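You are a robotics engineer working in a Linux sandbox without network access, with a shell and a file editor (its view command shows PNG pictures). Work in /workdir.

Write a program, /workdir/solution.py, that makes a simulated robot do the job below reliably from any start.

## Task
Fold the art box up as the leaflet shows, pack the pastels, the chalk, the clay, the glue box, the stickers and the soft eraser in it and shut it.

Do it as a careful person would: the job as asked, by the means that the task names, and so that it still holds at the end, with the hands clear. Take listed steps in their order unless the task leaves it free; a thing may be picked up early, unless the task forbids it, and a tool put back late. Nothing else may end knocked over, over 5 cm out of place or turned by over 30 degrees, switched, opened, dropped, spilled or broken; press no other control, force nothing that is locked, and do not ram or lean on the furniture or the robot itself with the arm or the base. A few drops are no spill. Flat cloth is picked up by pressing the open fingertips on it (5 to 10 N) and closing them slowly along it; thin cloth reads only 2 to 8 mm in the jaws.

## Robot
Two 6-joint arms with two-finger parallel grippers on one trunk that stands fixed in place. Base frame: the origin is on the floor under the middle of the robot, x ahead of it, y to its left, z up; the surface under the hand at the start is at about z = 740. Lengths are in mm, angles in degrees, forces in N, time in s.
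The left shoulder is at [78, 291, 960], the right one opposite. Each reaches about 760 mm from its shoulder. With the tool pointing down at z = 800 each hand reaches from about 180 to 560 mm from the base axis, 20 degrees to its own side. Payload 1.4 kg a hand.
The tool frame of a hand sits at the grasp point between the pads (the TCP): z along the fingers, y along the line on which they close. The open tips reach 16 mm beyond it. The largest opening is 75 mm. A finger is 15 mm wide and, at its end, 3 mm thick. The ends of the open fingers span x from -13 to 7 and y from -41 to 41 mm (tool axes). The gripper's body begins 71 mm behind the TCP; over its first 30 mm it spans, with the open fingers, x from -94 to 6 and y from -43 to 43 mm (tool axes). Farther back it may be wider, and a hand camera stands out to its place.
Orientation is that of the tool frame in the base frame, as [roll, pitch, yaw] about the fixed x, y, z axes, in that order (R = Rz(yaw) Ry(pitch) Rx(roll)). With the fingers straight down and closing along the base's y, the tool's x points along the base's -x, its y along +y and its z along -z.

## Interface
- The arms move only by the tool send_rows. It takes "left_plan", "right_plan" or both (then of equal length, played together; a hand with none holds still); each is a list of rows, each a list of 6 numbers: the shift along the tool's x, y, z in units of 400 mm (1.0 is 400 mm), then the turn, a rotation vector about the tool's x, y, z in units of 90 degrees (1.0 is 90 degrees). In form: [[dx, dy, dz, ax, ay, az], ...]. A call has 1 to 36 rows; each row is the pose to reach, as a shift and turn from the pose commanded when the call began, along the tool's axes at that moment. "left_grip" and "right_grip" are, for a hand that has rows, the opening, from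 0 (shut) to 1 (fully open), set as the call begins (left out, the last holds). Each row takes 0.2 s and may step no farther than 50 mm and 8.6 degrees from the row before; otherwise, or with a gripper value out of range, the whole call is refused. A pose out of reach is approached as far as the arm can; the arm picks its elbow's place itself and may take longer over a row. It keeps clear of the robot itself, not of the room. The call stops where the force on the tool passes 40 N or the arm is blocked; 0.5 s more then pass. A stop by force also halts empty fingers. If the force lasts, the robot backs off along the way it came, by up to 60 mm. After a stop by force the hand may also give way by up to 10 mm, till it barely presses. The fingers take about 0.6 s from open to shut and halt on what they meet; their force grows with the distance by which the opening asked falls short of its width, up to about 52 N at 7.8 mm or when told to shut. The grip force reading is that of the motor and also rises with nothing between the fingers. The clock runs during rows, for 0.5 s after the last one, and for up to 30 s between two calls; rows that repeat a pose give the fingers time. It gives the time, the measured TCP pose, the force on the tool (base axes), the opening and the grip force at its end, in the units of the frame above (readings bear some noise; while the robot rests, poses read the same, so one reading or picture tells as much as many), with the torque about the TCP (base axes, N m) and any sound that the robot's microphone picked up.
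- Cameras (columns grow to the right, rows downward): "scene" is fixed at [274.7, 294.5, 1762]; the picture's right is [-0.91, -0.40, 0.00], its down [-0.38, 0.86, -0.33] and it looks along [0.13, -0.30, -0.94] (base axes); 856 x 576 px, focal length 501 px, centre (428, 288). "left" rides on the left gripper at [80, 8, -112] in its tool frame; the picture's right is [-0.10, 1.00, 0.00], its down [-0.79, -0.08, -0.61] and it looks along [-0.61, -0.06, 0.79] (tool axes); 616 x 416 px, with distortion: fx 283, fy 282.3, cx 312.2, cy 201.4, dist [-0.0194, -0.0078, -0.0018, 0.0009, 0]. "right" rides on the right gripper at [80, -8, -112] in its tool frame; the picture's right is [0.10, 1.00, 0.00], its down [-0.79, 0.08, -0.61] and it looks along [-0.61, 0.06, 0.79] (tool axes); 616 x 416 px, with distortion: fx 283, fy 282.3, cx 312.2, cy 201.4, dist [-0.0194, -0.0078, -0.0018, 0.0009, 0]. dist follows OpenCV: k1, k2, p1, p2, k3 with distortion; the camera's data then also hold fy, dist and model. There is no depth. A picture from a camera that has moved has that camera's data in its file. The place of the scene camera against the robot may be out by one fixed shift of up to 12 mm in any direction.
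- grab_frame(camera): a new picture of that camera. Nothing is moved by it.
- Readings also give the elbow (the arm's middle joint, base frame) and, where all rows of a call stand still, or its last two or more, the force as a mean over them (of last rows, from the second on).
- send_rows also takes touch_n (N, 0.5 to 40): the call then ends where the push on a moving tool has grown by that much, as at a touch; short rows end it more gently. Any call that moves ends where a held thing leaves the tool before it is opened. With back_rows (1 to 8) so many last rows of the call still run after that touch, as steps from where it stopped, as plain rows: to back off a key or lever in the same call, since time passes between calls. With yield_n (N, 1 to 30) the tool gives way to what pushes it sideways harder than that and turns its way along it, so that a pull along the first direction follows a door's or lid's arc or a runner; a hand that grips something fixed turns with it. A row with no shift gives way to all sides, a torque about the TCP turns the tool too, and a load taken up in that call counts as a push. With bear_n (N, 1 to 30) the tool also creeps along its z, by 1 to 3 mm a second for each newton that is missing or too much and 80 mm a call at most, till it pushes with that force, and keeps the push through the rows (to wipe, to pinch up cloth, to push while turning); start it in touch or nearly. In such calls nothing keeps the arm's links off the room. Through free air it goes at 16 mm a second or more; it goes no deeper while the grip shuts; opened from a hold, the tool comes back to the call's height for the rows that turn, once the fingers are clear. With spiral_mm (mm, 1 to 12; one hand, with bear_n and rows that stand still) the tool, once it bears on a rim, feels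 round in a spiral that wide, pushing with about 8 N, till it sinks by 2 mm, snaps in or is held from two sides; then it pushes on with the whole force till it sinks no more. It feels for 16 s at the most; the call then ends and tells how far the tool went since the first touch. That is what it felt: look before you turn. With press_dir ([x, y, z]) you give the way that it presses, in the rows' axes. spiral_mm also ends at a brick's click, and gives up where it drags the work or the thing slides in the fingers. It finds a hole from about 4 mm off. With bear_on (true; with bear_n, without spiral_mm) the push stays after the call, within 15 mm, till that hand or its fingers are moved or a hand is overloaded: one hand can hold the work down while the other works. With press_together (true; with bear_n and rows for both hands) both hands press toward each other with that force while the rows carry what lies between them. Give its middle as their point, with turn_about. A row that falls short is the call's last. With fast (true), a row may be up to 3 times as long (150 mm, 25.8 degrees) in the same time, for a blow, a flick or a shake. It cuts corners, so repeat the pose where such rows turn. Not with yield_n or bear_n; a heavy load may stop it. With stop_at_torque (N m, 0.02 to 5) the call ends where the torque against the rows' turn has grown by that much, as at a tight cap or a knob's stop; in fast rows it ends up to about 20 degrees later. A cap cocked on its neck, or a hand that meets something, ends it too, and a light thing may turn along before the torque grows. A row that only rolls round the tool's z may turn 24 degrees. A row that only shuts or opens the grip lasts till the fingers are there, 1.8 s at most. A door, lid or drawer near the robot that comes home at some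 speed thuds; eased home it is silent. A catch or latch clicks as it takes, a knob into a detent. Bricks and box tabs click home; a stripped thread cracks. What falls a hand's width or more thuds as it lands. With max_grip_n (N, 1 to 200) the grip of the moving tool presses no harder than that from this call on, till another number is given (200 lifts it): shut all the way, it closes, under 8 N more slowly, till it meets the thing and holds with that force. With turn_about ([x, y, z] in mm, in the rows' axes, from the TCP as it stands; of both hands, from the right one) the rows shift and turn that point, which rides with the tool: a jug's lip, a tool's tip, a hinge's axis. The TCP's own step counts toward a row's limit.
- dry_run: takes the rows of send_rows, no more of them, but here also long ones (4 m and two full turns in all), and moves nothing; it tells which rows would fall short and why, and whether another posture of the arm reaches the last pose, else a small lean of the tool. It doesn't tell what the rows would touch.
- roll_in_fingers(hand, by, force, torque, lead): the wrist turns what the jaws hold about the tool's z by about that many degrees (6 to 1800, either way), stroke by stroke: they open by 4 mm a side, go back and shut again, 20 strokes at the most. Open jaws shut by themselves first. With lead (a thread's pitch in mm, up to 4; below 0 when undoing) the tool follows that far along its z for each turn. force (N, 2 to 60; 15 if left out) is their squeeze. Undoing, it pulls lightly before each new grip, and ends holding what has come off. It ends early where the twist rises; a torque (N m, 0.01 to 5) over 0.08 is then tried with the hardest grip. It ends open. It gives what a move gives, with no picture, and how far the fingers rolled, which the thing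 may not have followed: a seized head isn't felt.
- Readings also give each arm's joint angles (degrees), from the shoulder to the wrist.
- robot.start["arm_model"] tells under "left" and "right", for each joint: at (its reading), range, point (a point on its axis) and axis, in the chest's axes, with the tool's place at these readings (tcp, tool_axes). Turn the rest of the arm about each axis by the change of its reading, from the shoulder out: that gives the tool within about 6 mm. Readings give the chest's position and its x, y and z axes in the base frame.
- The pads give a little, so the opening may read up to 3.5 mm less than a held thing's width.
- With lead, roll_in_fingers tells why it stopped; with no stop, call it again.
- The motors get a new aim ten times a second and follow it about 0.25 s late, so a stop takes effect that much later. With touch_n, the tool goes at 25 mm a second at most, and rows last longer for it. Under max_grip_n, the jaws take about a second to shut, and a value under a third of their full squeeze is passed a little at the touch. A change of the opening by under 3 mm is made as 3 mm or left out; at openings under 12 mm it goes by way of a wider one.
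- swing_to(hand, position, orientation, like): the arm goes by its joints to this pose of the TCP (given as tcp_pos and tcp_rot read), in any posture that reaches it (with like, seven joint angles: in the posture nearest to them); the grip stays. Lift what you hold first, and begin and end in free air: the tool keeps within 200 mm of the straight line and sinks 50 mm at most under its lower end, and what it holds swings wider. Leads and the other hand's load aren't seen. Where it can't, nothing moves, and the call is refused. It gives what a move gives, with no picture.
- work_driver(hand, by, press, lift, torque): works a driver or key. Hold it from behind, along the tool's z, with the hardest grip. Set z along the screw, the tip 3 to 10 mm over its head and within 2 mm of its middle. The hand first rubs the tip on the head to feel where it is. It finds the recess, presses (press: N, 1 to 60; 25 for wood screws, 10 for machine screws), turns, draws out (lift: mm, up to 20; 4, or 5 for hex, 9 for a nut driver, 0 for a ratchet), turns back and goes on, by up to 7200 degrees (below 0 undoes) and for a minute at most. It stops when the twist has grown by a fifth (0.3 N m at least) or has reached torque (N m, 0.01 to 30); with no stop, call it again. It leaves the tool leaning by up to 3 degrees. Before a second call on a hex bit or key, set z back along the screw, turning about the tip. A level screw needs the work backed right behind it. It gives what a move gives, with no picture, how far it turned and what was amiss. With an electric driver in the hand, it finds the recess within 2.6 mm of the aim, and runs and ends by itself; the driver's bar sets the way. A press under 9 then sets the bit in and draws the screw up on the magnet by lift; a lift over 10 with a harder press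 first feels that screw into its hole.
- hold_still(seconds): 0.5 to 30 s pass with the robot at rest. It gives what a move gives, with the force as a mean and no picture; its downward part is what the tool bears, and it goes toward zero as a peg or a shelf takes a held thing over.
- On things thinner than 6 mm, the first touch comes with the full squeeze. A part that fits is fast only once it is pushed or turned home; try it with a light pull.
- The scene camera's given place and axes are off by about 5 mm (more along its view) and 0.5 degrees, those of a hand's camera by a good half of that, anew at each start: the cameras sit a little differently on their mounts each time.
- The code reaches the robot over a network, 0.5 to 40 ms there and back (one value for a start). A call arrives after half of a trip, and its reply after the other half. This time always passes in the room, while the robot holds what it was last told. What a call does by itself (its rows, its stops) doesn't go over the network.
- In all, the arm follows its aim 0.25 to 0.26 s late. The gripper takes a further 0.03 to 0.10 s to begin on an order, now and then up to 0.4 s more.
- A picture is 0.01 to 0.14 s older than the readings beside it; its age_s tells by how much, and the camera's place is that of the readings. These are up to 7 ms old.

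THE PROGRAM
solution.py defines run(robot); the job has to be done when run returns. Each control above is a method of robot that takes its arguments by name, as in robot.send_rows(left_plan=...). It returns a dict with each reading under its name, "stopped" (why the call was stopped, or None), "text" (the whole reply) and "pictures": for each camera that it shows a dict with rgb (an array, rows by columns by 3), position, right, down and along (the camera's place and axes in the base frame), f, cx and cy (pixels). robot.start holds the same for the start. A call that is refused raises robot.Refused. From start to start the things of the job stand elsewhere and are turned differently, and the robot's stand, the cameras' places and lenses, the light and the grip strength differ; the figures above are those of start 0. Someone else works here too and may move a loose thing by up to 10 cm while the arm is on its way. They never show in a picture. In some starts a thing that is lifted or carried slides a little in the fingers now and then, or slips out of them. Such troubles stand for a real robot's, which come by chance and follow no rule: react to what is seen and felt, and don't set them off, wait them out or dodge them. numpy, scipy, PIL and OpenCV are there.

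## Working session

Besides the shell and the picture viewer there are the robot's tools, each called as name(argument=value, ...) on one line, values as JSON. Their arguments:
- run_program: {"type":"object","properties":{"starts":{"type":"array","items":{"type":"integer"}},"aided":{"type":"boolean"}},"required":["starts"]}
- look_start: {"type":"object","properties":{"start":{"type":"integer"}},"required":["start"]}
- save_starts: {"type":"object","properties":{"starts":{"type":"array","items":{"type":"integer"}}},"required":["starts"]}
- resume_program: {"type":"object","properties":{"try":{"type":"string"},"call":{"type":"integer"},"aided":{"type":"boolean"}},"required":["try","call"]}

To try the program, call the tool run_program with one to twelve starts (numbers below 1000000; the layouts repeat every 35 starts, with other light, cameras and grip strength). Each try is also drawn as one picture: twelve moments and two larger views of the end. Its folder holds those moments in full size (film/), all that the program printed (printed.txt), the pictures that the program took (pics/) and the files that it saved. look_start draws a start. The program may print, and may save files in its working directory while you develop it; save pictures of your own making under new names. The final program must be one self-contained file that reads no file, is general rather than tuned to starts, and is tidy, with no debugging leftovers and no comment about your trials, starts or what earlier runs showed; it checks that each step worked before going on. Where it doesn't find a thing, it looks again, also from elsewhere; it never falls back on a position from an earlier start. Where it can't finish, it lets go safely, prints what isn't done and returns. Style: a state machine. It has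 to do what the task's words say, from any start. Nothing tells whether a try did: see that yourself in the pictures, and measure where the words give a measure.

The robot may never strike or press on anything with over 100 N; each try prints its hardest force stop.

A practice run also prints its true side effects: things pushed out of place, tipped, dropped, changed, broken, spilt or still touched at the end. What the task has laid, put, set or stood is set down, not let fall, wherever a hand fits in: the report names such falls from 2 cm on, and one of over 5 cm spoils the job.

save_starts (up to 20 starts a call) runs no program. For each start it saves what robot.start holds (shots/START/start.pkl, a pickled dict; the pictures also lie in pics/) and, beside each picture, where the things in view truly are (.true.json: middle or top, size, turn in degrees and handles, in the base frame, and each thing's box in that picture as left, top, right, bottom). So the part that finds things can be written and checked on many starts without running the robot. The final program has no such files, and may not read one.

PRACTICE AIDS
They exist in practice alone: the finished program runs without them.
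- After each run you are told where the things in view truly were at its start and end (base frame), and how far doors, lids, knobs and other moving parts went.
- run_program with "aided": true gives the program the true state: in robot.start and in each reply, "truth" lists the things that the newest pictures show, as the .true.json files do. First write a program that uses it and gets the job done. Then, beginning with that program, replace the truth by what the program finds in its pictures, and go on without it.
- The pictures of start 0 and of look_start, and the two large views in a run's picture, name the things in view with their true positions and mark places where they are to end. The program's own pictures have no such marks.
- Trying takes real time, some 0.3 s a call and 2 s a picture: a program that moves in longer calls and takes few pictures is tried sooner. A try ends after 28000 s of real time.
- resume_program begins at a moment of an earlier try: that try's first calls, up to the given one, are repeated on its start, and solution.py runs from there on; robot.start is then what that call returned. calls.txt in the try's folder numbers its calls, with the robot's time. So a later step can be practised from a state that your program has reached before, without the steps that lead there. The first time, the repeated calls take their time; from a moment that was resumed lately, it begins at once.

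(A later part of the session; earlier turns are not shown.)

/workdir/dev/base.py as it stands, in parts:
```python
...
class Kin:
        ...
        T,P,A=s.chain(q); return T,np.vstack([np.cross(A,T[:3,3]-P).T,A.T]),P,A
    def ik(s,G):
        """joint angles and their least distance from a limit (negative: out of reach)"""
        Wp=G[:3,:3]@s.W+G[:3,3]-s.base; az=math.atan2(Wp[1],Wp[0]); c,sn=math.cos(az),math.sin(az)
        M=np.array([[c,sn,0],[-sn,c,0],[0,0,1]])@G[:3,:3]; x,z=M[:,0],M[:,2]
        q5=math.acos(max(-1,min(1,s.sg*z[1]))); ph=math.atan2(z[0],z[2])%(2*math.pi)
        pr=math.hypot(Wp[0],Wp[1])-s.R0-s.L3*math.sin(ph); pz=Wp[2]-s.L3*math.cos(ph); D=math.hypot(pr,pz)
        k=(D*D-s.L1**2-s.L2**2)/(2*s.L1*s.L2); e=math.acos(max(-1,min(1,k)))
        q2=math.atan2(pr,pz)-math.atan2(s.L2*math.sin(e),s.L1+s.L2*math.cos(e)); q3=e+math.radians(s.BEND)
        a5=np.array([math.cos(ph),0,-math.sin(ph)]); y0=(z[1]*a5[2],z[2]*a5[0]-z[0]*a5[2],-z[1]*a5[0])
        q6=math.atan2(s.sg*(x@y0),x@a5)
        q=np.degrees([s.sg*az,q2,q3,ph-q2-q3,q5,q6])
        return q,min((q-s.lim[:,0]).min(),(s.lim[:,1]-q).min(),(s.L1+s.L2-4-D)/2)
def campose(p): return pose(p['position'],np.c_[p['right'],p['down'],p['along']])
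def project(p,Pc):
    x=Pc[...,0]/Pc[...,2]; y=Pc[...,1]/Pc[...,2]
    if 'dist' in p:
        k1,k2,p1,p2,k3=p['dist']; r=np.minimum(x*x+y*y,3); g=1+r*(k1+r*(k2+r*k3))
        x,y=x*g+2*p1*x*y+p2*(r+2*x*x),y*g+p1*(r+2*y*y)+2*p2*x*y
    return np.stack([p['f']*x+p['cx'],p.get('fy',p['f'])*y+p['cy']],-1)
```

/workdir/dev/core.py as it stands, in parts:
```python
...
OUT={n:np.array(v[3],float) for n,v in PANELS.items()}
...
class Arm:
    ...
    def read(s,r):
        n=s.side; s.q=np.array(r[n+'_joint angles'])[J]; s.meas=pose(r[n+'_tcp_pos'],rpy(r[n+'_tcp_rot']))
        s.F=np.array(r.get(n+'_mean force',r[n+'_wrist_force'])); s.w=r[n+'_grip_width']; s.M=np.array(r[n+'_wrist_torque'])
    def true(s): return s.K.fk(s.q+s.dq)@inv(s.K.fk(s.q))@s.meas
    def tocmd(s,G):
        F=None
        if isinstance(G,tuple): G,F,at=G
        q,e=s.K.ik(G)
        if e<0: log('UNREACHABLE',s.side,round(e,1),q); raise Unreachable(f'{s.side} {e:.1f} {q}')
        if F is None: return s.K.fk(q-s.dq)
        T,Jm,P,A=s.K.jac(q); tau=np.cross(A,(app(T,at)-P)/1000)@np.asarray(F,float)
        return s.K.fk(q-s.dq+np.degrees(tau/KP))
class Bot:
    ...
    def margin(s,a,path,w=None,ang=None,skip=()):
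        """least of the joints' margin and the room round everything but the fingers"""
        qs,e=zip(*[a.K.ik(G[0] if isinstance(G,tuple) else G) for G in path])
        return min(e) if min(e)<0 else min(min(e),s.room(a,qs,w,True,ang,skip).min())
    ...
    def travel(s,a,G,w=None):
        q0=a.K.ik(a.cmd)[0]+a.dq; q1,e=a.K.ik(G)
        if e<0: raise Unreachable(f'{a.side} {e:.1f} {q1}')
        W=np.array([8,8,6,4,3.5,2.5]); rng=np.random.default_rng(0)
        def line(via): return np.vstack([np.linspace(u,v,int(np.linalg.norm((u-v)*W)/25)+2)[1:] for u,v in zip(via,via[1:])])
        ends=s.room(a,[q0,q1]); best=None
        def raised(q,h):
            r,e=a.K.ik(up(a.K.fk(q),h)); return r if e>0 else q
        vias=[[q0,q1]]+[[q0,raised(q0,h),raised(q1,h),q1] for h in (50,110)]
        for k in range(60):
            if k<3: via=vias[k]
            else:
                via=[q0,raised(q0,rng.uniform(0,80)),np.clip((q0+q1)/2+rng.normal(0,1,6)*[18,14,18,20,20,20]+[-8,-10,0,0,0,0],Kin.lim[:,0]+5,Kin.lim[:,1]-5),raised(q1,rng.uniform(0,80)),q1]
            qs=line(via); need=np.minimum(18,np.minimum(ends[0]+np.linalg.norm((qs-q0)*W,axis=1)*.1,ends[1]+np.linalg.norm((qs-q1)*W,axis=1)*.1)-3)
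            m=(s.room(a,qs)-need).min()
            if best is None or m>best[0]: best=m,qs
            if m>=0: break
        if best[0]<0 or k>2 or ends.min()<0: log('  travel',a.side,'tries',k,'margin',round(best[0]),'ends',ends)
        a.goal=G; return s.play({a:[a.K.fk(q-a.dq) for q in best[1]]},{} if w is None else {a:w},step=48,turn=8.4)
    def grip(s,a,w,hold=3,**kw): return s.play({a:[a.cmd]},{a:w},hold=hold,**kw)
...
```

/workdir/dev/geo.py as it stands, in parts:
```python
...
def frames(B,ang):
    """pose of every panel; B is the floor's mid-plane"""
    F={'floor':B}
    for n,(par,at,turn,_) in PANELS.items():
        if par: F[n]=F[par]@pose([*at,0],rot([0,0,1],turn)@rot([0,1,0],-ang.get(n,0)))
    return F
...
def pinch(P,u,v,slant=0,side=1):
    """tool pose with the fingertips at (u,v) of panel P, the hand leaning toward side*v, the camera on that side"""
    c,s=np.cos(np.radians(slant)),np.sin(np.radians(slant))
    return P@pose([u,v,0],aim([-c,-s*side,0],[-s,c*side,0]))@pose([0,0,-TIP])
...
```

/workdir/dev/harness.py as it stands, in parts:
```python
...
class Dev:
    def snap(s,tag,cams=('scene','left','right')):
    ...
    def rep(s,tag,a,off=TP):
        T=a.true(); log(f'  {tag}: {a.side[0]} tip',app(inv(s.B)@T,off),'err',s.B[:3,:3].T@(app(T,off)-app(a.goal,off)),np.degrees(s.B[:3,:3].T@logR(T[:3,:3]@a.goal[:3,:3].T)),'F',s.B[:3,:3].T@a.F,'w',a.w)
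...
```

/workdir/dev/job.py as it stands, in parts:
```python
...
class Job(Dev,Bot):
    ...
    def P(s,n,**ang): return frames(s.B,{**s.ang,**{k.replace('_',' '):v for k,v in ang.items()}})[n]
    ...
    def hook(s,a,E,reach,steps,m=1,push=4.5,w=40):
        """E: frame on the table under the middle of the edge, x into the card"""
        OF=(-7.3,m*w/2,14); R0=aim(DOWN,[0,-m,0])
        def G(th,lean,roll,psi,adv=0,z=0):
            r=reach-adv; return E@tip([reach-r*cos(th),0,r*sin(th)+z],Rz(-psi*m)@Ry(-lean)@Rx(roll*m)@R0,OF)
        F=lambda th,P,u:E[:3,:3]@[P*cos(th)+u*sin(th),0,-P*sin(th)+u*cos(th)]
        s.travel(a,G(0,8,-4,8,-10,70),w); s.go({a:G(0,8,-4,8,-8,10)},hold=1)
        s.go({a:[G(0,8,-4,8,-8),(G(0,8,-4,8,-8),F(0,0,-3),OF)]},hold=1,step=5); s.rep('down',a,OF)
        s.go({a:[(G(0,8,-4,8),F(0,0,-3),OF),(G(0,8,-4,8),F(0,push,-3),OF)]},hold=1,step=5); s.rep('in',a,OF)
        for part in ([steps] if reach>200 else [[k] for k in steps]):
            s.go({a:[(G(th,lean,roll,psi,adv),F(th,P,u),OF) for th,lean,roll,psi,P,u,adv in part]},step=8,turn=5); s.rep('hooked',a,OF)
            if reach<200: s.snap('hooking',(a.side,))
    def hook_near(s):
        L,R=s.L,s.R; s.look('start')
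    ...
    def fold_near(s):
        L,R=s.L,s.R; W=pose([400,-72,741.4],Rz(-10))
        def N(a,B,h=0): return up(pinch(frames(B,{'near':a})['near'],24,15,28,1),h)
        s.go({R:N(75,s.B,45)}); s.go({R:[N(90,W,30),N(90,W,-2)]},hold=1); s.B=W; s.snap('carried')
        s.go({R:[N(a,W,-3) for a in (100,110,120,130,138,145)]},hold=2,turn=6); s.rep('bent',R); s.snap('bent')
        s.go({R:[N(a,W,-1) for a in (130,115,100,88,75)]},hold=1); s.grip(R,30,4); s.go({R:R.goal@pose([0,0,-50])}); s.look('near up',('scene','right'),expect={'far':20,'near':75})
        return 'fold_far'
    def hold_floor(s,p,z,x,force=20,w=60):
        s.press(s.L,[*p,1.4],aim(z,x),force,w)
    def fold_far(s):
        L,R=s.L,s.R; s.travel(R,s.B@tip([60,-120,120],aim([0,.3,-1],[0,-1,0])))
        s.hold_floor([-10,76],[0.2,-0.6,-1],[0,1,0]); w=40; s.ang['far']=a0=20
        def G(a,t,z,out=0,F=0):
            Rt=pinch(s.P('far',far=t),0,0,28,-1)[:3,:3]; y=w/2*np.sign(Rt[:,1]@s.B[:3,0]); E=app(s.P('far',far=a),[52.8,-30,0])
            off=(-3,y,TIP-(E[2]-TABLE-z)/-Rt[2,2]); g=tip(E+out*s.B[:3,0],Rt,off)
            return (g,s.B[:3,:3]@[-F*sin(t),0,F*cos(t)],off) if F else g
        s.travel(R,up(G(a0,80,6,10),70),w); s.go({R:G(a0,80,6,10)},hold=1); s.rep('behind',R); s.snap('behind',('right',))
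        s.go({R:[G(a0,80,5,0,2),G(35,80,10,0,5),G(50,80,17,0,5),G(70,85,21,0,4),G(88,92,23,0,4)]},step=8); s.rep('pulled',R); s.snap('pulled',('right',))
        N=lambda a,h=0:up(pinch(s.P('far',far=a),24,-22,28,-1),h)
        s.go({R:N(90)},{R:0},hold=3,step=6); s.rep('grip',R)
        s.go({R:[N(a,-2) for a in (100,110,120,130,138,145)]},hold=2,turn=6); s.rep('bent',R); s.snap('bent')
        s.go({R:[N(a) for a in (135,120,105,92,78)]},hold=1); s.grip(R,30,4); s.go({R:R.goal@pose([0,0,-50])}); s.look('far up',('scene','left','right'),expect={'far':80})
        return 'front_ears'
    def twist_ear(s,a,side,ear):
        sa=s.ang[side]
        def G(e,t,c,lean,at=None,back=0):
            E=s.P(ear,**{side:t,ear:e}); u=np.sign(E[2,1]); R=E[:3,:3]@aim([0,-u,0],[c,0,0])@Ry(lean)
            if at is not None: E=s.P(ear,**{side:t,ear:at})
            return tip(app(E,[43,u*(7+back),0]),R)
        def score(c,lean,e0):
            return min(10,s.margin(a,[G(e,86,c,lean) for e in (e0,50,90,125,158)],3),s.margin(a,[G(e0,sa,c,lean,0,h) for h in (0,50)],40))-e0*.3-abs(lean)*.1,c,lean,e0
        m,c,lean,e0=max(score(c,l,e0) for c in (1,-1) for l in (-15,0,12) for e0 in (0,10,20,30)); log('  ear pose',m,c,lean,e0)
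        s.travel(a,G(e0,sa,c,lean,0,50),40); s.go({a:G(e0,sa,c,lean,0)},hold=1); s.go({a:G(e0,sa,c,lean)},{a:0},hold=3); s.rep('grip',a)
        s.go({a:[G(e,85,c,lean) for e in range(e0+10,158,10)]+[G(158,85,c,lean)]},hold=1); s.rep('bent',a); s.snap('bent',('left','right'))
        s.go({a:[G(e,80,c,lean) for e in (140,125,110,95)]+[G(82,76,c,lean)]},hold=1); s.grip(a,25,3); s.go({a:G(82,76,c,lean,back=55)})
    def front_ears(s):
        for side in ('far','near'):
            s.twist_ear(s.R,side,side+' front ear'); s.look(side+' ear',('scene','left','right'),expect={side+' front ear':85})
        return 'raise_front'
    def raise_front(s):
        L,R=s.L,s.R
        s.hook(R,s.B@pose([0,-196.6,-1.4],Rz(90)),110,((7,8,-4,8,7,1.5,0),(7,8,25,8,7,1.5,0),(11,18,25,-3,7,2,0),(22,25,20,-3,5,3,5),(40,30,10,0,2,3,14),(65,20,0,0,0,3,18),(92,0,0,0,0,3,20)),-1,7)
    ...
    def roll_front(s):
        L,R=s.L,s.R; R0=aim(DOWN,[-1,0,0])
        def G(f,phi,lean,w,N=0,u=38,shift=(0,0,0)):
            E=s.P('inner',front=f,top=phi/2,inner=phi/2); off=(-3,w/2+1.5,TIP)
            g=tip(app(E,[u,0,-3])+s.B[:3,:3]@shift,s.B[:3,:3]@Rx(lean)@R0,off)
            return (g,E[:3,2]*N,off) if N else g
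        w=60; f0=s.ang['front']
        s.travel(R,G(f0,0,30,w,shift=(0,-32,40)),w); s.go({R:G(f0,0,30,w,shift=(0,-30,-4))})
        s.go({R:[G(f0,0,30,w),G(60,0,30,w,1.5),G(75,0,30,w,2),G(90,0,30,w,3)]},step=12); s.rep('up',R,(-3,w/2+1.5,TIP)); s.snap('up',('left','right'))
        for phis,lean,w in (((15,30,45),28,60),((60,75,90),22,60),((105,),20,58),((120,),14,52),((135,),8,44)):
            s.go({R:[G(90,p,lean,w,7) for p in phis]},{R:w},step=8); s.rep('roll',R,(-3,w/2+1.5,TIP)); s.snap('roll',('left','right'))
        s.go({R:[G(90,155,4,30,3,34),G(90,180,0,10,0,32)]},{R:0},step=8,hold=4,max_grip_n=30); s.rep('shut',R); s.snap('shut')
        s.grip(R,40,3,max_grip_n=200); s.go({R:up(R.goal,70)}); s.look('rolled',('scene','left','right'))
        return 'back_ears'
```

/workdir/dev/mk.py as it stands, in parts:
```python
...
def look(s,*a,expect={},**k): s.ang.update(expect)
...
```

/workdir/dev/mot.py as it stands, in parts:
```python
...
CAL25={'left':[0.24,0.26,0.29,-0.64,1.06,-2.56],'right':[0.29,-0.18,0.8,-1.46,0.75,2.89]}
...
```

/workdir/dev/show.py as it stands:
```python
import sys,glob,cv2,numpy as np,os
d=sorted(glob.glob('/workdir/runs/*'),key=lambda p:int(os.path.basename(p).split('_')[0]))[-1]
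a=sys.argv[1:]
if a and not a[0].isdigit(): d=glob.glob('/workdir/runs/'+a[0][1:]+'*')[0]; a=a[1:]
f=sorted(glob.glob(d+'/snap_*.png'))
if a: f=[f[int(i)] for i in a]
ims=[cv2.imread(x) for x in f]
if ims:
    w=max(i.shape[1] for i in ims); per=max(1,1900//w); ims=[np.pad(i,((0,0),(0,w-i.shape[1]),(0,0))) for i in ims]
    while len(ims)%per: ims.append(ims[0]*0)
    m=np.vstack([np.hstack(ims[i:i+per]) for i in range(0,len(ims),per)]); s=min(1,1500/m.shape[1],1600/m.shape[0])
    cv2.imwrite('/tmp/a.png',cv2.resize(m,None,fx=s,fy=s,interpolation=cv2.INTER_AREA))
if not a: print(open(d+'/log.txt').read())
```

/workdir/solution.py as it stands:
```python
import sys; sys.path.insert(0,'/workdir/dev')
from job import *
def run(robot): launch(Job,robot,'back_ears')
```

```bash
cd /workdir/dev; python3 show.py
```

```text
resume /workdir/runs/026_start25/ck_roll_front_155.90.pkl 155.9
  up: r tip [ -0.6 -84.3  97.5] err [-0.6  5.3 -0.4] [1.  0.1 0. ] F [-1.3 -1.6  0.2] w 59.8
SNAP 0 up B [406.  -71.3] -8.6 tilt 0 inner=3 top=4 front=88 nfe=89 ffe=89 fbe=-8
  roll: r tip [ -1.1 -53.9  91.9] err [-1.1  5.4  3.5] [1.4 0.1 0.4] F [-0.7 -2.4  2.7] w 60.0
SNAP 1 roll B [406.  -71.3] -8.6 tilt 0 inner=13 top=15 front=97 nfe=113 ffe=114 fbe=-8
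  roll: r tip [ -0.5 -40.8  67.4] err [-0.5  3.   6.5] [1.  0.1 0.2] F [-0.8  0.4  8.3] w 60.3
SNAP 2 roll B [406.  -71.3] -8.6 tilt 0 top=49 inner=14 front=98 nfe=124 ffe=123 fbe=-8
  roll: r tip [ -1.2 -39.6  64.6] err [-1.2  4.1 14.3] [2.5 0.5 0.1] F [-1.4  0.3 12.7] w 57.8
SNAP 3 roll B [406.  -71.3] -8.6 tilt 0 top=51 inner=14 front=98 nfe=126 ffe=126 fbe=-8
  roll: r tip [ -0.2 -41.2  62. ] err [-0.2  5.1 21.9] [ 3.5  0.9 -0.2] F [-1.5 -1.3 12.6] w 52.0
SNAP 4 roll B [406.  -71.3] -8.6 tilt 0 top=54 inner=15 front=98 nfe=128 ffe=128 fbe=-8
  roll: r tip [  0.4 -43.4  60. ] err [ 0.4  7.9 29.1] [ 4.2  1.1 -0.3] F [-1.2  1.2 15.5] w 44.5
SNAP 5 roll B [406.  -71.3] -8.6 tilt 0 top=56 inner=16 front=97 nfe=130 ffe=129 fbe=-8
  shut: r tip [ -1.2 -55.2  57.1] err [ 1.8 28.1 36. ] [ 7.   0.1 -0.5] F [-1.4  1.  15.1] w 0.0
SNAP 6 shut B [406.1 -71.3] -8.7 tilt 0 inner=13 top=64 front=96 nfe=132 ffe=132 fbe=-8 near=79
SNAP 7 rolled B [406.1 -71.3] -8.7 tilt 0 inner=4 top=39 front=62 nfe=81 fbe=-8 near=74 ffe=81
== back_ears at call 133, 176 s
```

```bash
cd /workdir/dev; python3 - <<'E'
s=open('job.py').read()
i=s.index("    def fold_far"); j=s.index("    def twist_ear")
s=s[:i]+'''    def push_side(s,side,a0):
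        R=s.R; w=40; k=1 if side=='far' else -1; X=k*s.B[:3,0]
        def turned(t): return pinch(s.P(side,**{side:t}),0,0,28,-k)[:3,:3]
        y=w/2*np.sign(turned(90)[:,1]@X); OF=(5,y,TIP)
        def G(a,t,z,out=0,F=0):
            Rt=turned(t); E=app(s.P(side,**{side:a}),[52.8,-20*k,0])
            off=(-3,y,TIP-(E[2]-TABLE-z)/-Rt[2,2]); g=tip(E+out*X,Rt,off)
            return (g,F*(cos(t)*-DOWN-sin(t)*X),off) if F else g
        def H(a,F=0,n=-1.4):
            E=s.P(side,**{side:a}); g=tip(app(E,[40,-15*k,n]),turned(90),OF)
            return (g,E[:3,2]*F,OF) if F else g
        if side=='far':
            s.travel(R,up(G(a0,80,6,10),70),w); s.go({R:G(a0,80,6,10)},hold=1)
            s.go({R:[G(a0,80,5,0,2),G(35,80,10,0,6),G(50,80,17,0,8),G(70,85,24,0,7),G(88,90,32,0,6)]},step=8)
        else:
            s.travel(R,up(G(a0,90,32,12),50),w); s.go({R:G(a0,90,32,12)}); s.go({R:G(88,90,34,0,2)},step=8)
        s.rep('pulled',R,OF); s.snap('pulled',('right',))
        for p in ([H(100,6),H(115,6),H(130,7)],[H(145,10)],[H(155,14)],[H(162,18)]):
            s.go({R:p},step=8,hold=1); s.rep('over',R,OF); s.snap('over',('right',))
        s.go({R:[H(145,6),H(130,3),H(115,2),H(100,1),H(88),H(80,n=-4)]},step=8); s.go({R:up(H(80,n=-8),45)}); s.look(side+' up',('scene','left','right'),expect={side:85})
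    def fold_far(s):
        L,R=s.L,s.R; s.travel(R,s.B@tip([60,-120,120],aim([0,.3,-1],[0,-1,0])))
        s.hold_floor([0,78],[0.2,-0.7,-1],[0,1,0])
        s.push_side('far',20); s.push_side('near',s.ang['near'])
        return 'front_ears'
'''+s[j:]
open('job.py','w').write(s)
E
python3 mk.py front_ears fold_far
```

```text
resume 026_start25 call 39
== front_ears at call 61, 47 s
 mock ok
```

resume_program(try="026_start25", call=39, aided=true)

```text
start 25: the program ran to its end; ended at 116 s after 38 calls; force stops 0; side effects: art box is still touched; picture: runs/028_start25/film.png
truly, at the start (base frame, mm): art box middle [461.0, -111.0, 741.0], turned 0.0 degrees; pastels middle [312.0, 308.0, 748.0], turned 93.0 degrees; art box inside top [461.0, -110.0, 743.0], turned 0.0 degrees; chalk middle [594.0, 296.0, 750.0], turned -97.0 degrees; clay middle [423.0, 337.0, 749.0], turned -167.0 degrees; glue box middle [413.0, -396.0, 750.0], turned 1.0 degrees; stickers middle [310.0, -307.0, 750.0], turned -9.0 degrees; soft eraser middle [554.0, -418.0, 748.0], turned -25.0 degrees; art box left front ear middle [332.0, -223.0, 741.0], turned to -0.0 degrees (shut 90.0, open 0.0); art box left side middle [333.0, -110.0, 741.0], turned to 0.0 degrees (shut 90.0, open 0.0); art box front wall middle [460.0, -225.0, 741.0], turned to -0.0 degrees (shut 90.0, open 0.0); art box wall top middle [460.0, -255.0, 741.0], turned to -0.0 degrees (shut 90.0, open 0.0); art box inner wall middle [460.0, -284.0, 741.0], turned to -0.0 degrees (shut 90.0, open 0.0); art box left back ear middle [334.0, 2.0, 741.0], turned to 0.0 degrees (shut 90.0, open 0.0); art box back wall middle [462.0, 2.0, 741.0], turned to -0.0 degrees (shut 90.0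, open 0.0); art box right front ear middle [588.0, -225.0, 741.0], turned to -0.0 degrees (shut 90.0, open 0.0)
truly, at the end (base frame, mm): art box middle [397.0, -73.0, 741.0], turned -12.0 degrees; pastels middle [312.0, 308.0, 748.0], turned 93.0 degrees; art box inside top [397.0, -71.0, 743.0], turned -12.0 degrees; chalk middle [594.0, 296.0, 750.0], turned -97.0 degrees; clay middle [423.0, 337.0, 749.0], turned -167.0 degrees; glue box middle [413.0, -396.0, 750.0], turned 1.0 degrees; stickers middle [310.0, -307.0, 750.0], turned -9.0 degrees; soft eraser middle [554.0, -418.0, 748.0], turned -25.0 degrees; art box back wall middle [421.0, 38.0, 741.0], turned to 0.0 degrees (shut 90.0, open 0.0); art box left side middle [298.0, -52.0, 768.0], turned to 89.9 degrees (shut 90.0, open 0.0); art box right back ear middle [527.0, 13.0, 767.0], turned to -8.3 degrees (shut 90.0, open 0.0); art box left front ear middle [257.0, -152.0, 768.0], turned to -38.3 degrees (shut 90.0, open 0.0); art box left back ear middle [302.0, 56.0, 768.0], turned to -38.2 degrees (shut 90.0, open 0.0); art box lid middle [444.0, 143.0, 742.0], turned to -0.0 degrees (shut 90.0, open 0.0); art box right side middle [499.0, -95.0, 768.0], turned to 83.0 degrees (shut 90.0, open 0.0); art box front wall middle [373.0, -184.0, 742.0], turned to 0.0 degrees (shut 90.0, open 0.0)
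truly, parts that move: art box left front ear turns from 90 (shut) to 0 (open) degrees: -0 at the start, -77.6 to -0 on the way, -38.3 at the end; art box left side turns from 90 (shut) to 0 (open) degrees: 0 at the start, 0 to 161 on the way, 89.9 at the end; art box front wall turns from 90 (shut) to 0 (open) degrees: -0 at the start, -0 to 0.9 on the way, 0 at the end; art box wall top turns from 90 (shut) to 0 (open) degrees: -0 at the start, -0 to -0 on the way, -0 at the end; art box inner wall turns from 90 (shut) to 0 (open) degrees: -0 at the start, -0 to -0 on the way, -0 at the end; art box left back ear turns from 90 (shut) to 0 (open) degrees: 0 at the start, -77.6 to 0 on the way, -38.2 at the end; art box back wall turns from 90 (shut) to 0 (open) degrees: -0 at the start, -0.1 to 15 on the way, 0 at the end; art box right front ear turns from 90 (shut) to 0 (open) degrees: -0 at the start, -21 to 0.5 on the way, -8.3 at the end
```

```bash
cd /workdir/dev; python3 show.py
```

```text
resume /workdir/runs/026_start25/ck_fold_far_57.90.pkl 57.9
  press: l tip [-4.2 82.4  3.5] err [-4.2  4.4  2.1] [0.2 1.8 1.2] F [ 1.3  0.8 23.6] w 59.5
  pulled: r tip [102.2 -18.2  27.9] err [-1.1 -2.9  1.1] [-0.9  0.4 -0. ] F [6.2 1.4 1.4] w 40.3
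SNAP 0 pulled B [401.7 -72. ] -10.6 tilt 0 far=88 near=74
  over: r tip [ 72.8 -22.4  20.8] err [ -4.1  -7.4 -10.8] [-1.6  1.1 -0.4] F [4.8 0.4 1.7] w 40.3
SNAP 1 over B [397.2 -72.9] -12.3 tilt 0 far=134 near=74
  over: r tip [ 70.3 -22.6  18.9] err [ 0.7 -7.6 -5.2] [-1.4  0.2 -0.5] F [ 6.1 -1.   7.1] w 40.5
SNAP 2 over B [397.2 -73.1] -12.4 tilt 0 far=138 fbe=-6 ffe=-6 near=74
  over: r tip [ 67.1 -23.7  15.6] err [ 1.3 -8.7 -2.6] [-1.9 -0.1 -0.8] F [ 6.1  0.  10.9] w 40.5
SNAP 3 over B [396.8 -73.1] -12.5 tilt 0 far=141 fbe=-13 ffe=-13 near=74
  over: r tip [ 64.8 -24.9  13.1] err [ 0.9 -9.9 -0.6] [-2.3  0.1 -0.9] F [ 5.3 -0.1 16.9] w 40.3
SNAP 4 over B [396.8 -73.1] -12.5 tilt 0 far=144 fbe=-21 ffe=-21 near=74
SNAP 5 far up B [396.8 -73.1] -12.5 tilt 0 far=83 fbe=-8 ffe=-8 near=74
  pulled: r tip [-101.4  -15.    29.2] err [2.  1.3 0.4] [ 0.1 -0.8 -0.1] F [-2.3 -0.3 -0.9] w 40.2
SNAP 6 pulled B [396.7 -73.1] -12.3 tilt 0 near=90 fbe=-8 far=83
  over: r tip [-65.5 -15.2  33.2] err [11.3 -0.2  1.6] [-0.3 -2.7 -0.6] F [-2.   0.3  3.8] w 40.3
SNAP 7 over B [396.7 -73.1] -12.3 tilt 0 near=136 nbe=-4 nfe=-4 fbe=-8 far=83
  over: r tip [-61.7 -15.9  28. ] err [ 7.8 -0.9  3.9] [-0.3 -1.9 -0.7] F [-5.3 -1.1  9.4] w 40.3
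SNAP 8 over B [396.9 -73.2] -12.3 tilt 0 near=143 nbe=-18 nfe=-18 fbe=-8 far=83
  over: r tip [-59.  -16.1  23.6] err [ 6.8 -1.1  5.5] [-0.2 -1.7 -0.8] F [-6.  -1.6 14.2] w 40.3
SNAP 9 over B [397.1 -73.3] -12.2 tilt 0 near=150 nbe=-37 nfe=-37 fbe=-8 far=83
  over: r tip [-55.3 -16.8  14.8] err [ 8.6 -1.8  1.1] [-0.7 -2.  -0.7] F [-4.8 -1.  19.3] w 40.3
SNAP 10 over B [397.1 -73.3] -12.2 tilt 0 near=161 nfe=-78 nbe=-78 fbe=-8 far=83
SNAP 11 near up B [397.1 -73.4] -12.2 tilt 0 near=90 fbe=-8 nfe=-38 nbe=-38 far=83
== front_ears at call 74, 116 s
```

```bash
cd /workdir/dev; python3 show.py 0 1 4 6 7 10; cat > ov.py <<'E'
"""ov.py run snap cam: overlay the true box on a picture, seen through the calibrated pose"""
import sys,glob
from core import *
def draw(im,p,T,B,ang,col=(0,0,255),k=1):
    for n,P in frames(B,ang).items():
        O=OUT[n]; pts=np.vstack([np.linspace(a,b,12) for a,b in zip(O,np.roll(O,-1,0))]); Q=app(inv(T)@P,np.c_[pts,0*pts[:,0]]); uv=project(p,Q)*k
        for i in range(len(uv)-1):
            if Q[i,2]>20 and Q[i+1,2]>20 and abs(uv[i:i+2]).max()<3000: cv2.line(im,tuple((uv[i]*16).astype(int)),tuple((uv[i+1]*16).astype(int)),col,1,cv2.LINE_AA,4)
if __name__=='__main__':
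    ims=[]
    for a in sys.argv[2:]:
        n,c=a.split(':'); d=pickle.load(open(glob.glob(f'/workdir/runs/{sys.argv[1]}*/snap_{int(n):02d}.pkl')[0],'rb')); p=d['pics'][c]; im=p['rgb'][:,:,::-1].copy(); T=campose(p)
        if c!='scene':
            K=Kin(None,c); q=d['arms'][c][0]; T=K.fk(q+CAL25[c])@inv(K.fk(q))@T
        else: im=im[80:496,120:736].copy(); p=dict(p,cx=p['cx']-120,cy=p['cy']-80)
        draw(im,p,T,d['B'],d['ang']); ims.append(im)
    if len(ims)%2: ims.append(ims[0]*0)
    cv2.imwrite('/tmp/a.png',np.vstack([np.hstack(ims[i:i+2]) for i in range(0,len(ims),2)]))
E
python3 ov.py 028 0:right 4:right 6:right 10:right
```

```text
(no output)
```

View /tmp/a.png

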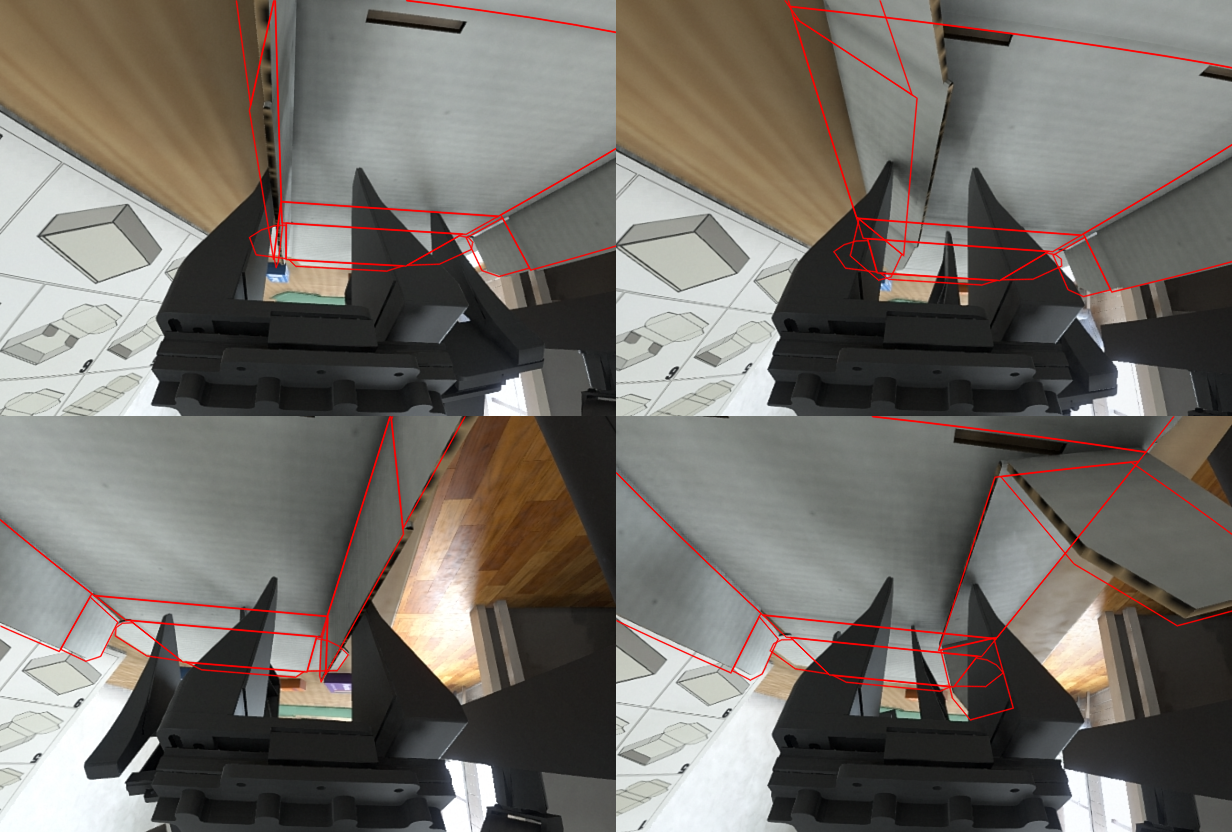

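```bash
cd /workdir/dev; python3 - <<'E'
s=open('job.py').read()
i=s.index("    def twist_ear"); j=s.index("    def front_ears")
s=s[:i]+'''    def twist_ear(s,a,side,ear):
        sa=s.ang[side]; now=s.ang.get(ear,0); top=0
        def G(e,c,lean,at=None,back=0,t=sa):
            E=s.P(ear,**{side:t,ear:e}); u=np.sign(E[2,1]); R=E[:3,:3]@aim([0,-u,0],[c,0,0])@Ry(lean)
            if at is not None: E=s.P(ear,**{side:t,ear:at})
            return tip(app(E,[43,u*(7+back),0]),R)
        def score(c,lean,e0):
            e=e0
            if min(s.margin(a,[G(e0,c,lean,now,h) for h in (0,50)],40),s.margin(a,[G(e0,c,lean)],3))<3: return -99,
            while e<158 and s.margin(a,[G(min(e+10,158),c,lean)],3)>2: e=min(e+10,158)
            return e-(e0-now)*.3-abs(lean)*.1,c,lean,e0,e
        for _ in range(2):
            m,c,lean,e0,e1=max(score(c,l,now+d) for c in (1,-1) for l in (-15,0,12) for d in (0,10,20)); log('  ear pose',m,c,lean,e0,e1)
            s.travel(a,G(e0,c,lean,now,50),40); s.go({a:G(e0,c,lean,now)},hold=1); s.go({a:G(e0,c,lean)},{a:0},hold=3); s.rep('grip',a)
            s.go({a:[G(e,c,lean) for e in np.linspace(e0,e1,12)]},hold=1); s.rep('bent',a); s.snap('bent',('left','right')); now=e1/2+5
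            s.go({a:[G(e,c,lean) for e in np.linspace(e1,now,6)]},hold=1); s.grip(a,25,3); s.go({a:G(now,c,lean,back=50)}); s.ang[ear]=now
            if e1>140: break
'''+s[j:]
open('job.py','w').write(s)
E
python3 mk.py back_ears front_ears
```

```text
resume 028_start25 call 74
row out of reach right [  44.    16.6  138.2   20.9  100.2 -118.6]
row out of reach right [  44.    16.6  138.2   20.9  100.2 -118.6]
row out of reach right [  44.    16.6  138.2   20.9  100.2 -118.6]
  ear pose 158.0 1 0 -8.3 158
  ear pose 80.5 1 12 -38.3 81.7
  CLOSE right 2 [-59.  -89.4  33.5]
  CLOSE right 2 [ -70.7 -113.2   33.5]
  ear pose 156.5 -1 -15 45.85 158
== raise_front at call 95, 45 s
== roll_front at call 107, 60 s
== back_ears at call 118, 72 s
 mock ok
```

```bash
cd /workdir/dev; python3 - <<'E'
s=open('core.py').read()
s=s.replace("    def tocmd(s,G):","""    def ik(s,G):
        q,e=s.K.ik(G); return q,min(e,(q-s.dq-Kin.lim[:,0]).min(),(Kin.lim[:,1]-q+s.dq).min())
    def tocmd(s,G):""")
s=s.replace("q,e=s.K.ik(G)\n        if e<0","q,e=s.ik(G)\n        if e<0").replace("zip(*[a.K.ik(","zip(*[a.ik(").replace("q1,e=a.K.ik(G)","q1,e=a.ik(G)").replace("r,e=a.K.ik(up","r,e=a.ik(up")
open('core.py','w').write(s)
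E
python3 mk.py back_ears front_ears
```

```text
resume 028_start25 call 74
  ear pose 158.0 1 0 -8.3 158
  ear pose 71.7 1 0 -38.3 71.7
  CLOSE right 3 [-60.7 -96.7  33.5]
  CLOSE right 3 [ -73.4 -115.7   33.4]
  ear pose 156.5 -1 -15 40.85 158
== raise_front at call 95, 46 s
== roll_front at call 107, 61 s
== back_ears at call 118, 73 s
 mock ok
```

resume_program(try="028_start25", call=74, aided=true)

```text
start 25: the program ran to its end; ended at 219 s after 87 calls; force stops 0; side effects: art box is still touched; picture: runs/029_start25/film.png
truly, at the start (base frame, mm): art box middle [461.0, -111.0, 741.0], turned 0.0 degrees; pastels middle [312.0, 308.0, 748.0], turned 93.0 degrees; art box inside top [461.0, -110.0, 743.0], turned 0.0 degrees; chalk middle [594.0, 296.0, 750.0], turned -97.0 degrees; clay middle [423.0, 337.0, 749.0], turned -167.0 degrees; glue box middle [413.0, -396.0, 750.0], turned 1.0 degrees; stickers middle [310.0, -307.0, 750.0], turned -9.0 degrees; soft eraser middle [554.0, -418.0, 748.0], turned -25.0 degrees; art box left front ear middle [332.0, -223.0, 741.0], turned to -0.0 degrees (shut 90.0, open 0.0); art box left side middle [333.0, -110.0, 741.0], turned to 0.0 degrees (shut 90.0, open 0.0); art box front wall middle [460.0, -225.0, 741.0], turned to -0.0 degrees (shut 90.0, open 0.0); art box wall top middle [460.0, -255.0, 741.0], turned to -0.0 degrees (shut 90.0, open 0.0); art box inner wall middle [460.0, -284.0, 741.0], turned to -0.0 degrees (shut 90.0, open 0.0); art box left back ear middle [334.0, 2.0, 741.0], turned to 0.0 degrees (shut 90.0, open 0.0); art box back wall middle [462.0, 2.0, 741.0], turned to -0.0 degrees (shut 90.0, open 0.0); art box right front ear middle [588.0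, -225.0, 741.0], turned to -0.0 degrees (shut 90.0, open 0.0)
truly, at the end (base frame, mm): art box middle [397.0, -73.0, 741.0], turned -12.0 degrees; pastels middle [312.0, 308.0, 748.0], turned 93.0 degrees; art box inside top [397.0, -72.0, 743.0], turned -12.0 degrees; chalk middle [594.0, 296.0, 750.0], turned -97.0 degrees; clay middle [423.0, 337.0, 749.0], turned -167.0 degrees; glue box middle [413.0, -396.0, 750.0], turned 1.0 degrees; stickers middle [310.0, -307.0, 750.0], turned -9.0 degrees; soft eraser middle [554.0, -418.0, 748.0], turned -25.0 degrees; art box back wall middle [421.0, 37.0, 742.0], turned to 0.4 degrees (shut 90.0, open 0.0); art box inner wall middle [375.0, -175.0, 807.0], turned to 60.8 degrees (shut 90.0, open 0.0); art box wall top middle [371.0, -192.0, 786.0], turned to 23.9 degrees (shut 90.0, open 0.0); art box front wall middle [375.0, -175.0, 762.0], turned to 50.6 degrees (shut 90.0, open 0.0); art box left front ear middle [307.0, -142.0, 769.0], turned to 85.0 degrees (shut 90.0, open 0.0); art box right front ear middle [452.0, -175.0, 771.0], turned to 81.9 degrees (shut 90.0, open 0.0); art box right back ear middle [527.0, 13.0, 767.0], turned to -8.2 degrees (shut 90.0, open 0.0); art box left back ear middle [301.0, 56.0, 767.0], turned to -38.2 degrees (shut 90.0, open 0.0)
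truly, parts that move: art box left front ear turns from 90 (shut) to 0 (open) degrees: -0 at the start, -77.6 to 157.4 on the way, 85 at the end; art box left side turns from 90 (shut) to 0 (open) degrees: 0 at the start, 0 to 161 on the way, 87.3 at the end; art box front wall turns from 90 (shut) to 0 (open) degrees: -0 at the start, -0 to 91.2 on the way, 50.6 at the end; art box wall top turns from 90 (shut) to 0 (open) degrees: -0 at the start, -0 to 48.9 on the way, 23.9 at the end; art box inner wall turns from 90 (shut) to 0 (open) degrees: -0 at the start, -0 to 117.4 on the way, 60.8 at the end; art box left back ear turns from 90 (shut) to 0 (open) degrees: 0 at the start, -77.6 to 0 on the way, -38.2 at the end; art box back wall turns from 90 (shut) to 0 (open) degrees: -0 at the start, -0 to 4.1 on the way, 0.4 at the end; art box right front ear turns from 90 (shut) to 0 (open) degrees: -0 at the start, -21 to 156.9 on the way, 81.9 at the end
```

```bash
cd /workdir/dev; python3 show.py | grep -v hook
```

```text
resume /workdir/runs/028_start25/ck_front_ears_116.00.pkl 116.0
  ear pose 158.0 1 0 -8.3 158
  grip: r tip [ 112.5 -124.4   35.1] err [0.7 1.3 2.7] [ 0.2 -0.2  0. ] F [-0.9 -0.2  0.8] w 1.9
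  bent: r tip [ 90.7 -41.8  37.9] err [1.1 1.5 2.8] [-0.1 -0.5  0.7] F [0.1 0.8 2.3] w 1.9
SNAP 0 bent B [396.9 -73.4] -12.4 tilt 0 ffe=157 far=83 fbe=-8 nbe=-38 near=90
SNAP 1 far ear B [396.6 -73.4] -12.2 tilt 0 ffe=82 fbe=-8 far=83 nbe=-38
  ear pose 71.7 1 0 -38.3 71.7
  grip: r tip [-127.9 -115.5   33.1] err [ 0.3  1.4 -0.2] [ 0.1 -0.  -0.1] F [ 0.2 -0.8  0.6] w 2.1
  CLOSE right 3 [-60.7 -96.7  33.5]
  bent: r tip [-61.2 -96.1  33.6] err [-0.5  0.6  0.1] [-0.1  0.3 -0.5] F [ 1.   0.  -0.1] w 2.1
SNAP 2 bent B [396.8 -73.4] -12.3 tilt 0 nfe=71 near=90 fbe=-8 nbe=-38
  CLOSE right 3 [ -73.4 -115.7   33.4]
  ear pose 156.5 -1 -15 40.85 158
  grip: r tip [ -73.7 -114.2   35.1] err [-0.3  1.5  1.6] [ 0.1 -0.  -0.1] F [ 0.  -0.2  1.6] w 1.9
  bent: r tip [-84.8 -43.7  35.2] err [ 0.6 -0.3  1.8] [-0.1 -0.  -0.8] F [-1.4  0.8  3.1] w 1.9
SNAP 3 bent B [396.6 -73.6] -12.2 tilt 0 nfe=157 near=89 fbe=-8 nbe=-38 far=83
SNAP 4 near ear B [396.5 -73.6] -12.3 tilt 0 nfe=82 fbe=-8 near=90 nbe=-38
== raise_front at call 104, 176 s
  down: r tip [   2.7 -205.2   -1.6] err [ 2.7 -0.6 -0.2] [-0.2 -0.5  0.1] F [-0.3 -0.1  3.6] w 40.0
  in: r tip [   2.  -192.6   -1.6] err [ 2.   4.  -0.2] [ 0.8 -0.4 -0.2] F [-0.5 -6.7  1.6] w 40.5
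SNAP 12 raised B [397.  -73.3] -12.0 tilt 2 inner=5 back=2 top=6 front=90 nfe=90 ffe=90 fbe=-8 nbe=-38
SNAP 13 let go B [397.  -73.4] -12.0 tilt 0 fbe=-8 nbe=-38 front=43 nfe=83
== roll_front at call 129, 198 s
  up: r tip [ -0.1 -85.2  98.9] err [-0.1  4.4  1. ] [ 1.3 -0.1  0.1] F [-1.2 -2.9 -0.1] w 60.0
SNAP 14 up B [397.  -73.3] -12.0 tilt 1 inner=3 top=4 front=87 nfe=89 ffe=89 fbe=-8 nbe=-38
  roll: r tip [ -0.5 -57.8  86.9] err [-0.5  1.5 -1.5] [-0.2 -0.3  0.3] F [-0.4 -4.   4. ] w 59.8
SNAP 15 roll B [397.  -73.3] -12.0 tilt 0 inner=13 top=26 front=91 nfe=102 ffe=95 fbe=-8 nbe=-38
  roll: r tip [  0.  -44.8  61.4] err [ 0.  -1.   0.5] [0.  0.  0.3] F [0.2 0.5 6.6] w 60.3
SNAP 16 roll B [397.  -73.3] -12.0 tilt 0 top=47 inner=35 front=91 nfe=93 ffe=97 fbe=-8 nbe=-38
  roll: r tip [ -0.2 -45.5  51.3] err [-0.2 -1.8  1. ] [-0.1  0.3 -0.1] F [-1.3 -0.2  7.6] w 57.6
SNAP 17 roll B [397.  -73.3] -12.0 tilt 0 top=46 inner=53 front=90 nfe=92 ffe=96 fbe=-8 nbe=-38
  roll: r tip [  0.1 -53.4  40. ] err [ 0.1 -7.1 -0.1] [-0.8  0.3 -0.2] F [-0.6  1.8  5. ] w 51.8
SNAP 18 roll B [397.  -73.3] -12.0 tilt 0 top=45 inner=78 front=87 nfe=89 ffe=89 fbe=-8 nbe=-38
  roll: r tip [ -0.4 -57.1  34.9] err [-0.4 -5.8  4. ] [-0.7  0.3  0. ] F [-1.3  2.6  5.5] w 44.2
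SNAP 19 roll B [397.  -73.3] -12.0 tilt 0 top=44 inner=90 front=88 nfe=89 ffe=89 fbe=-8 nbe=-38
  shut: r tip [ -2.1 -79.9  29.4] err [0.9 3.4 8.3] [ 1.4  0.3 -0.6] F [-0.7 -0.6  4.1] w 14.6
SNAP 20 shut B [397.  -73.4] -12.0 tilt 0 top=49 inner=117 front=90 nfe=90 ffe=90 fbe=-8 nbe=-38 near=87
SNAP 21 rolled B [397.  -73.4] -12.0 tilt 0 inner=61 top=24 front=51 nfe=85 fbe=-8 nbe=-38 ffe=82
== back_ears at call 158, 219 s
```

```bash
cd /workdir/dev; python3 - <<'E'
s=open('job.py').read()
i=s.index("    def push_side"); j=s.index("    def twist_ear")
s=s[:i]+'''    def push_side(s,side,a0):
        R=s.R; w=40; k=1 if side=='far' else -1; X=k*s.B[:3,0]
        def turned(t): return pinch(s.P(side,**{side:t}),0,0,28,-k)[:3,:3]
        y=w/2*np.sign(turned(90)[:,1]@X); OF=(5,y,TIP)
        def G(a,t,z,out=0,F=0):
            Rt=turned(t); E=app(s.P(side,**{side:a}),[52.8,-20*k,0])
            off=(-3,y,TIP-(E[2]-TABLE-z)/-Rt[2,2]); g=tip(E+out*X,Rt,off)
            return (g,F*(cos(t)*-DOWN-sin(t)*X),off) if F else g
        def H(a,F=0,n=-1.4,u=42):
            E=s.P(side,**{side:a}); g=tip(app(E,[u,-15*k,n]),turned(90),OF)
            return (g,E[:3,2]*F,OF) if F else g
        if a0<40:
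            s.travel(R,up(G(a0,80,6,10),70),w); s.go({R:G(a0,80,6,10)},hold=1)
            s.go({R:[G(a0,80,5,0,2),G(35,80,10,0,6),G(50,80,17,0,8),G(70,85,24,0,7),G(88,90,32,0,6),H(100,6,u=34),H(112,6,u=34)]},step=8); s.rep('pulled',R,OF); s.snap('pulled',('right',))
            s.go({R:[H(95,2,u=34),G(75,90,34),G(a0:=58,90,34,6)]},step=8)
        else:
            s.travel(R,up(G(a0,90,34,12),45),w); s.go({R:G(a0,90,34,12)})
        s.go({R:[G(a0,90,36),G(80,90,42,0,1.5),H(92,2.5)]},step=8); s.rep('upright',R,OF); s.snap('upright',('right',))
        for p in ([H(105,4),H(120,5.5),H(135,6.5)],[H(145,11),H(155,17)],[H(165,21)]):
            s.go({R:p},step=8,hold=1); s.rep('over',R,OF); s.snap('over',('right',))
        s.go({R:[H(150,8),H(135,3),H(120,2),H(105,1),H(92),H(84,n=-5)]},step=8); s.go({R:up(H(84,n=-8),45)}); s.look(side+' up',('scene','left','right'),expect={side:88})
    def fold_far(s):
        L,R=s.L,s.R; s.travel(R,s.B@tip([60,-120,120],aim([0,.3,-1],[0,-1,0])))
        s.hold_floor([0,78],[0.2,-0.7,-1],[0,1,0])
        s.push_side('far',20); s.push_side('near',s.ang['near'])
        return 'front_ears'
'''+s[j:]
s=s.replace("for a in (100,110,120,130,138,145)]},hold=2,turn=6); s.rep('bent',R); s.snap('bent')\n        s.go({R:[N(a,W,-1) for a in (130,115,100,88,75)]}","for a in (100,110,120)]},hold=1); s.rep('bent',R)\n        s.go({R:[N(a,W,-1) for a in (105,90,75,64)]}").replace("'near':75}","'near':62}")
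s=s.replace("for part in ([steps] if reach>200 else [[k] for k in steps]):","for part in [steps]:").replace("            if reach<200: s.snap('hooking',(a.side,))\n","")
s=s.replace("s.snap('shut')\n","s.snap('shut')\n        return 'lock_front'\n    def lock_front(s):\n        R=s.R\n")
open('job.py','w').write(s)
E
python3 mk.py back_ears
```

```text
== crease_far at call 10, 30 s
== fold_near at call 14, 37 s
== fold_far at call 20, 43 s
== front_ears at call 42, 98 s
  ear pose 158.0 1 0 0 158
  ear pose 150.5 -1 -15 20 158
== raise_front at call 56, 127 s
== roll_front at call 62, 142 s
== lock_front at call 71, 152 s
== back_ears at call 73, 153 s
 mock ok
```

run_program(starts=[25], aided=true)

```text
start 25: the program ran to its end; ended at 220 s after 149 calls; force stops 0; side effects: art box is still touched; picture: runs/030_start25/film.png
truly, at the start (base frame, mm): art box middle [461.0, -111.0, 741.0], turned 0.0 degrees; pastels middle [312.0, 308.0, 748.0], turned 93.0 degrees; art box inside top [461.0, -110.0, 743.0], turned 0.0 degrees; chalk middle [594.0, 296.0, 750.0], turned -97.0 degrees; clay middle [423.0, 337.0, 749.0], turned -167.0 degrees; glue box middle [413.0, -396.0, 750.0], turned 1.0 degrees; stickers middle [310.0, -307.0, 750.0], turned -9.0 degrees; soft eraser middle [554.0, -418.0, 748.0], turned -25.0 degrees; art box left front ear middle [332.0, -223.0, 741.0], turned to -0.0 degrees (shut 90.0, open 0.0); art box left side middle [333.0, -110.0, 741.0], turned to 0.0 degrees (shut 90.0, open 0.0); art box front wall middle [460.0, -225.0, 741.0], turned to -0.0 degrees (shut 90.0, open 0.0); art box wall top middle [460.0, -255.0, 741.0], turned to -0.0 degrees (shut 90.0, open 0.0); art box inner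 wall middle [460.0, -284.0, 741.0], turned to -0.0 degrees (shut 90.0, open 0.0); art box left back ear middle [334.0, 2.0, 741.0], turned to 0.0 degrees (shut 90.0, open 0.0); art box back wall middle [462.0, 2.0, 741.0], turned to -0.0 degrees (shut 90.0, open 0.0); art box right front ear middle [588.0, -225.0, 741.0], turned to -0.0 degrees (shut 90.0, open 0.0)
truly, at the end (base frame, mm): art box middle [409.0, -74.0, 741.0], turned -11.0 degrees; pastels middle [312.0, 308.0, 748.0], turned 93.0 degrees; art box inside top [409.0, -73.0, 743.0], turned -11.0 degrees; chalk middle [594.0, 296.0, 750.0], turned -97.0 degrees; clay middle [423.0, 337.0, 749.0], turned -167.0 degrees; glue box middle [413.0, -396.0, 750.0], turned 1.0 degrees; stickers middle [310.0, -307.0, 750.0], turned -9.0 degrees; soft eraser middle [554.0, -418.0, 748.0], turned -25.0 degrees; art box back wall middle [430.0, 37.0, 742.0], turned to 0.5 degrees (shut 90.0, open 0.0); art box inner wall middle [390.0, -174.0, 807.0], turned to 31.7 degrees (shut 90.0, open 0.0); art box wall top middle [387.0, -192.0, 786.0], turned to 52.5 degrees (shut 90.0, open 0.0); art box front wall middle [390.0, -176.0, 762.0], turned to 49.9 degrees (shut 90.0, open 0.0); art box left front ear middle [322.0, -144.0, 769.0], turned to 86.2 degrees (shut 90.0, open 0.0); art box right front ear middle [464.0, -171.0, 768.0], turned to 87.0 degrees (shut 90.0, open 0.0); art box right back ear middle [546.0, 8.0, 768.0], turned to -36.8 degrees (shut 90.0, open 0.0); art box left back ear middle [310.0, 52.0, 768.0], turned to -38.4 degrees (shut 90.0, open 0.0)
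truly, parts that move: art box left front ear turns from 90 (shut) to 0 (open) degrees: -0 at the start, -77.3 to 157.3 on the way, 86.2 at the end; art box left side turns from 90 (shut) to 0 (open) degrees: 0 at the start, 0 to 160.9 on the way, 90 at the end; art box front wall turns from 90 (shut) to 0 (open) degrees: -0 at the start, -0 to 90.5 on the way, 49.9 at the end; art box wall top turns from 90 (shut) to 0 (open) degrees: -0 at the start, -0 to 96.1 on the way, 52.5 at the end; art box inner wall turns from 90 (shut) to 0 (open) degrees: -0 at the start, -0 to 64.1 on the way, 31.7 at the end; art box left back ear turns from 90 (shut) to 0 (open) degrees: 0 at the start, -77.3 to 0 on the way, -38.4 at the end; art box back wall turns from 90 (shut) to 0 (open) degrees: -0 at the start, -0 to 15 on the way, 0.5 at the end; art box right front ear turns from 90 (shut) to 0 (open) degrees: -0 at the start, -57.2 to 157.2 on the way, 87 at the end
```

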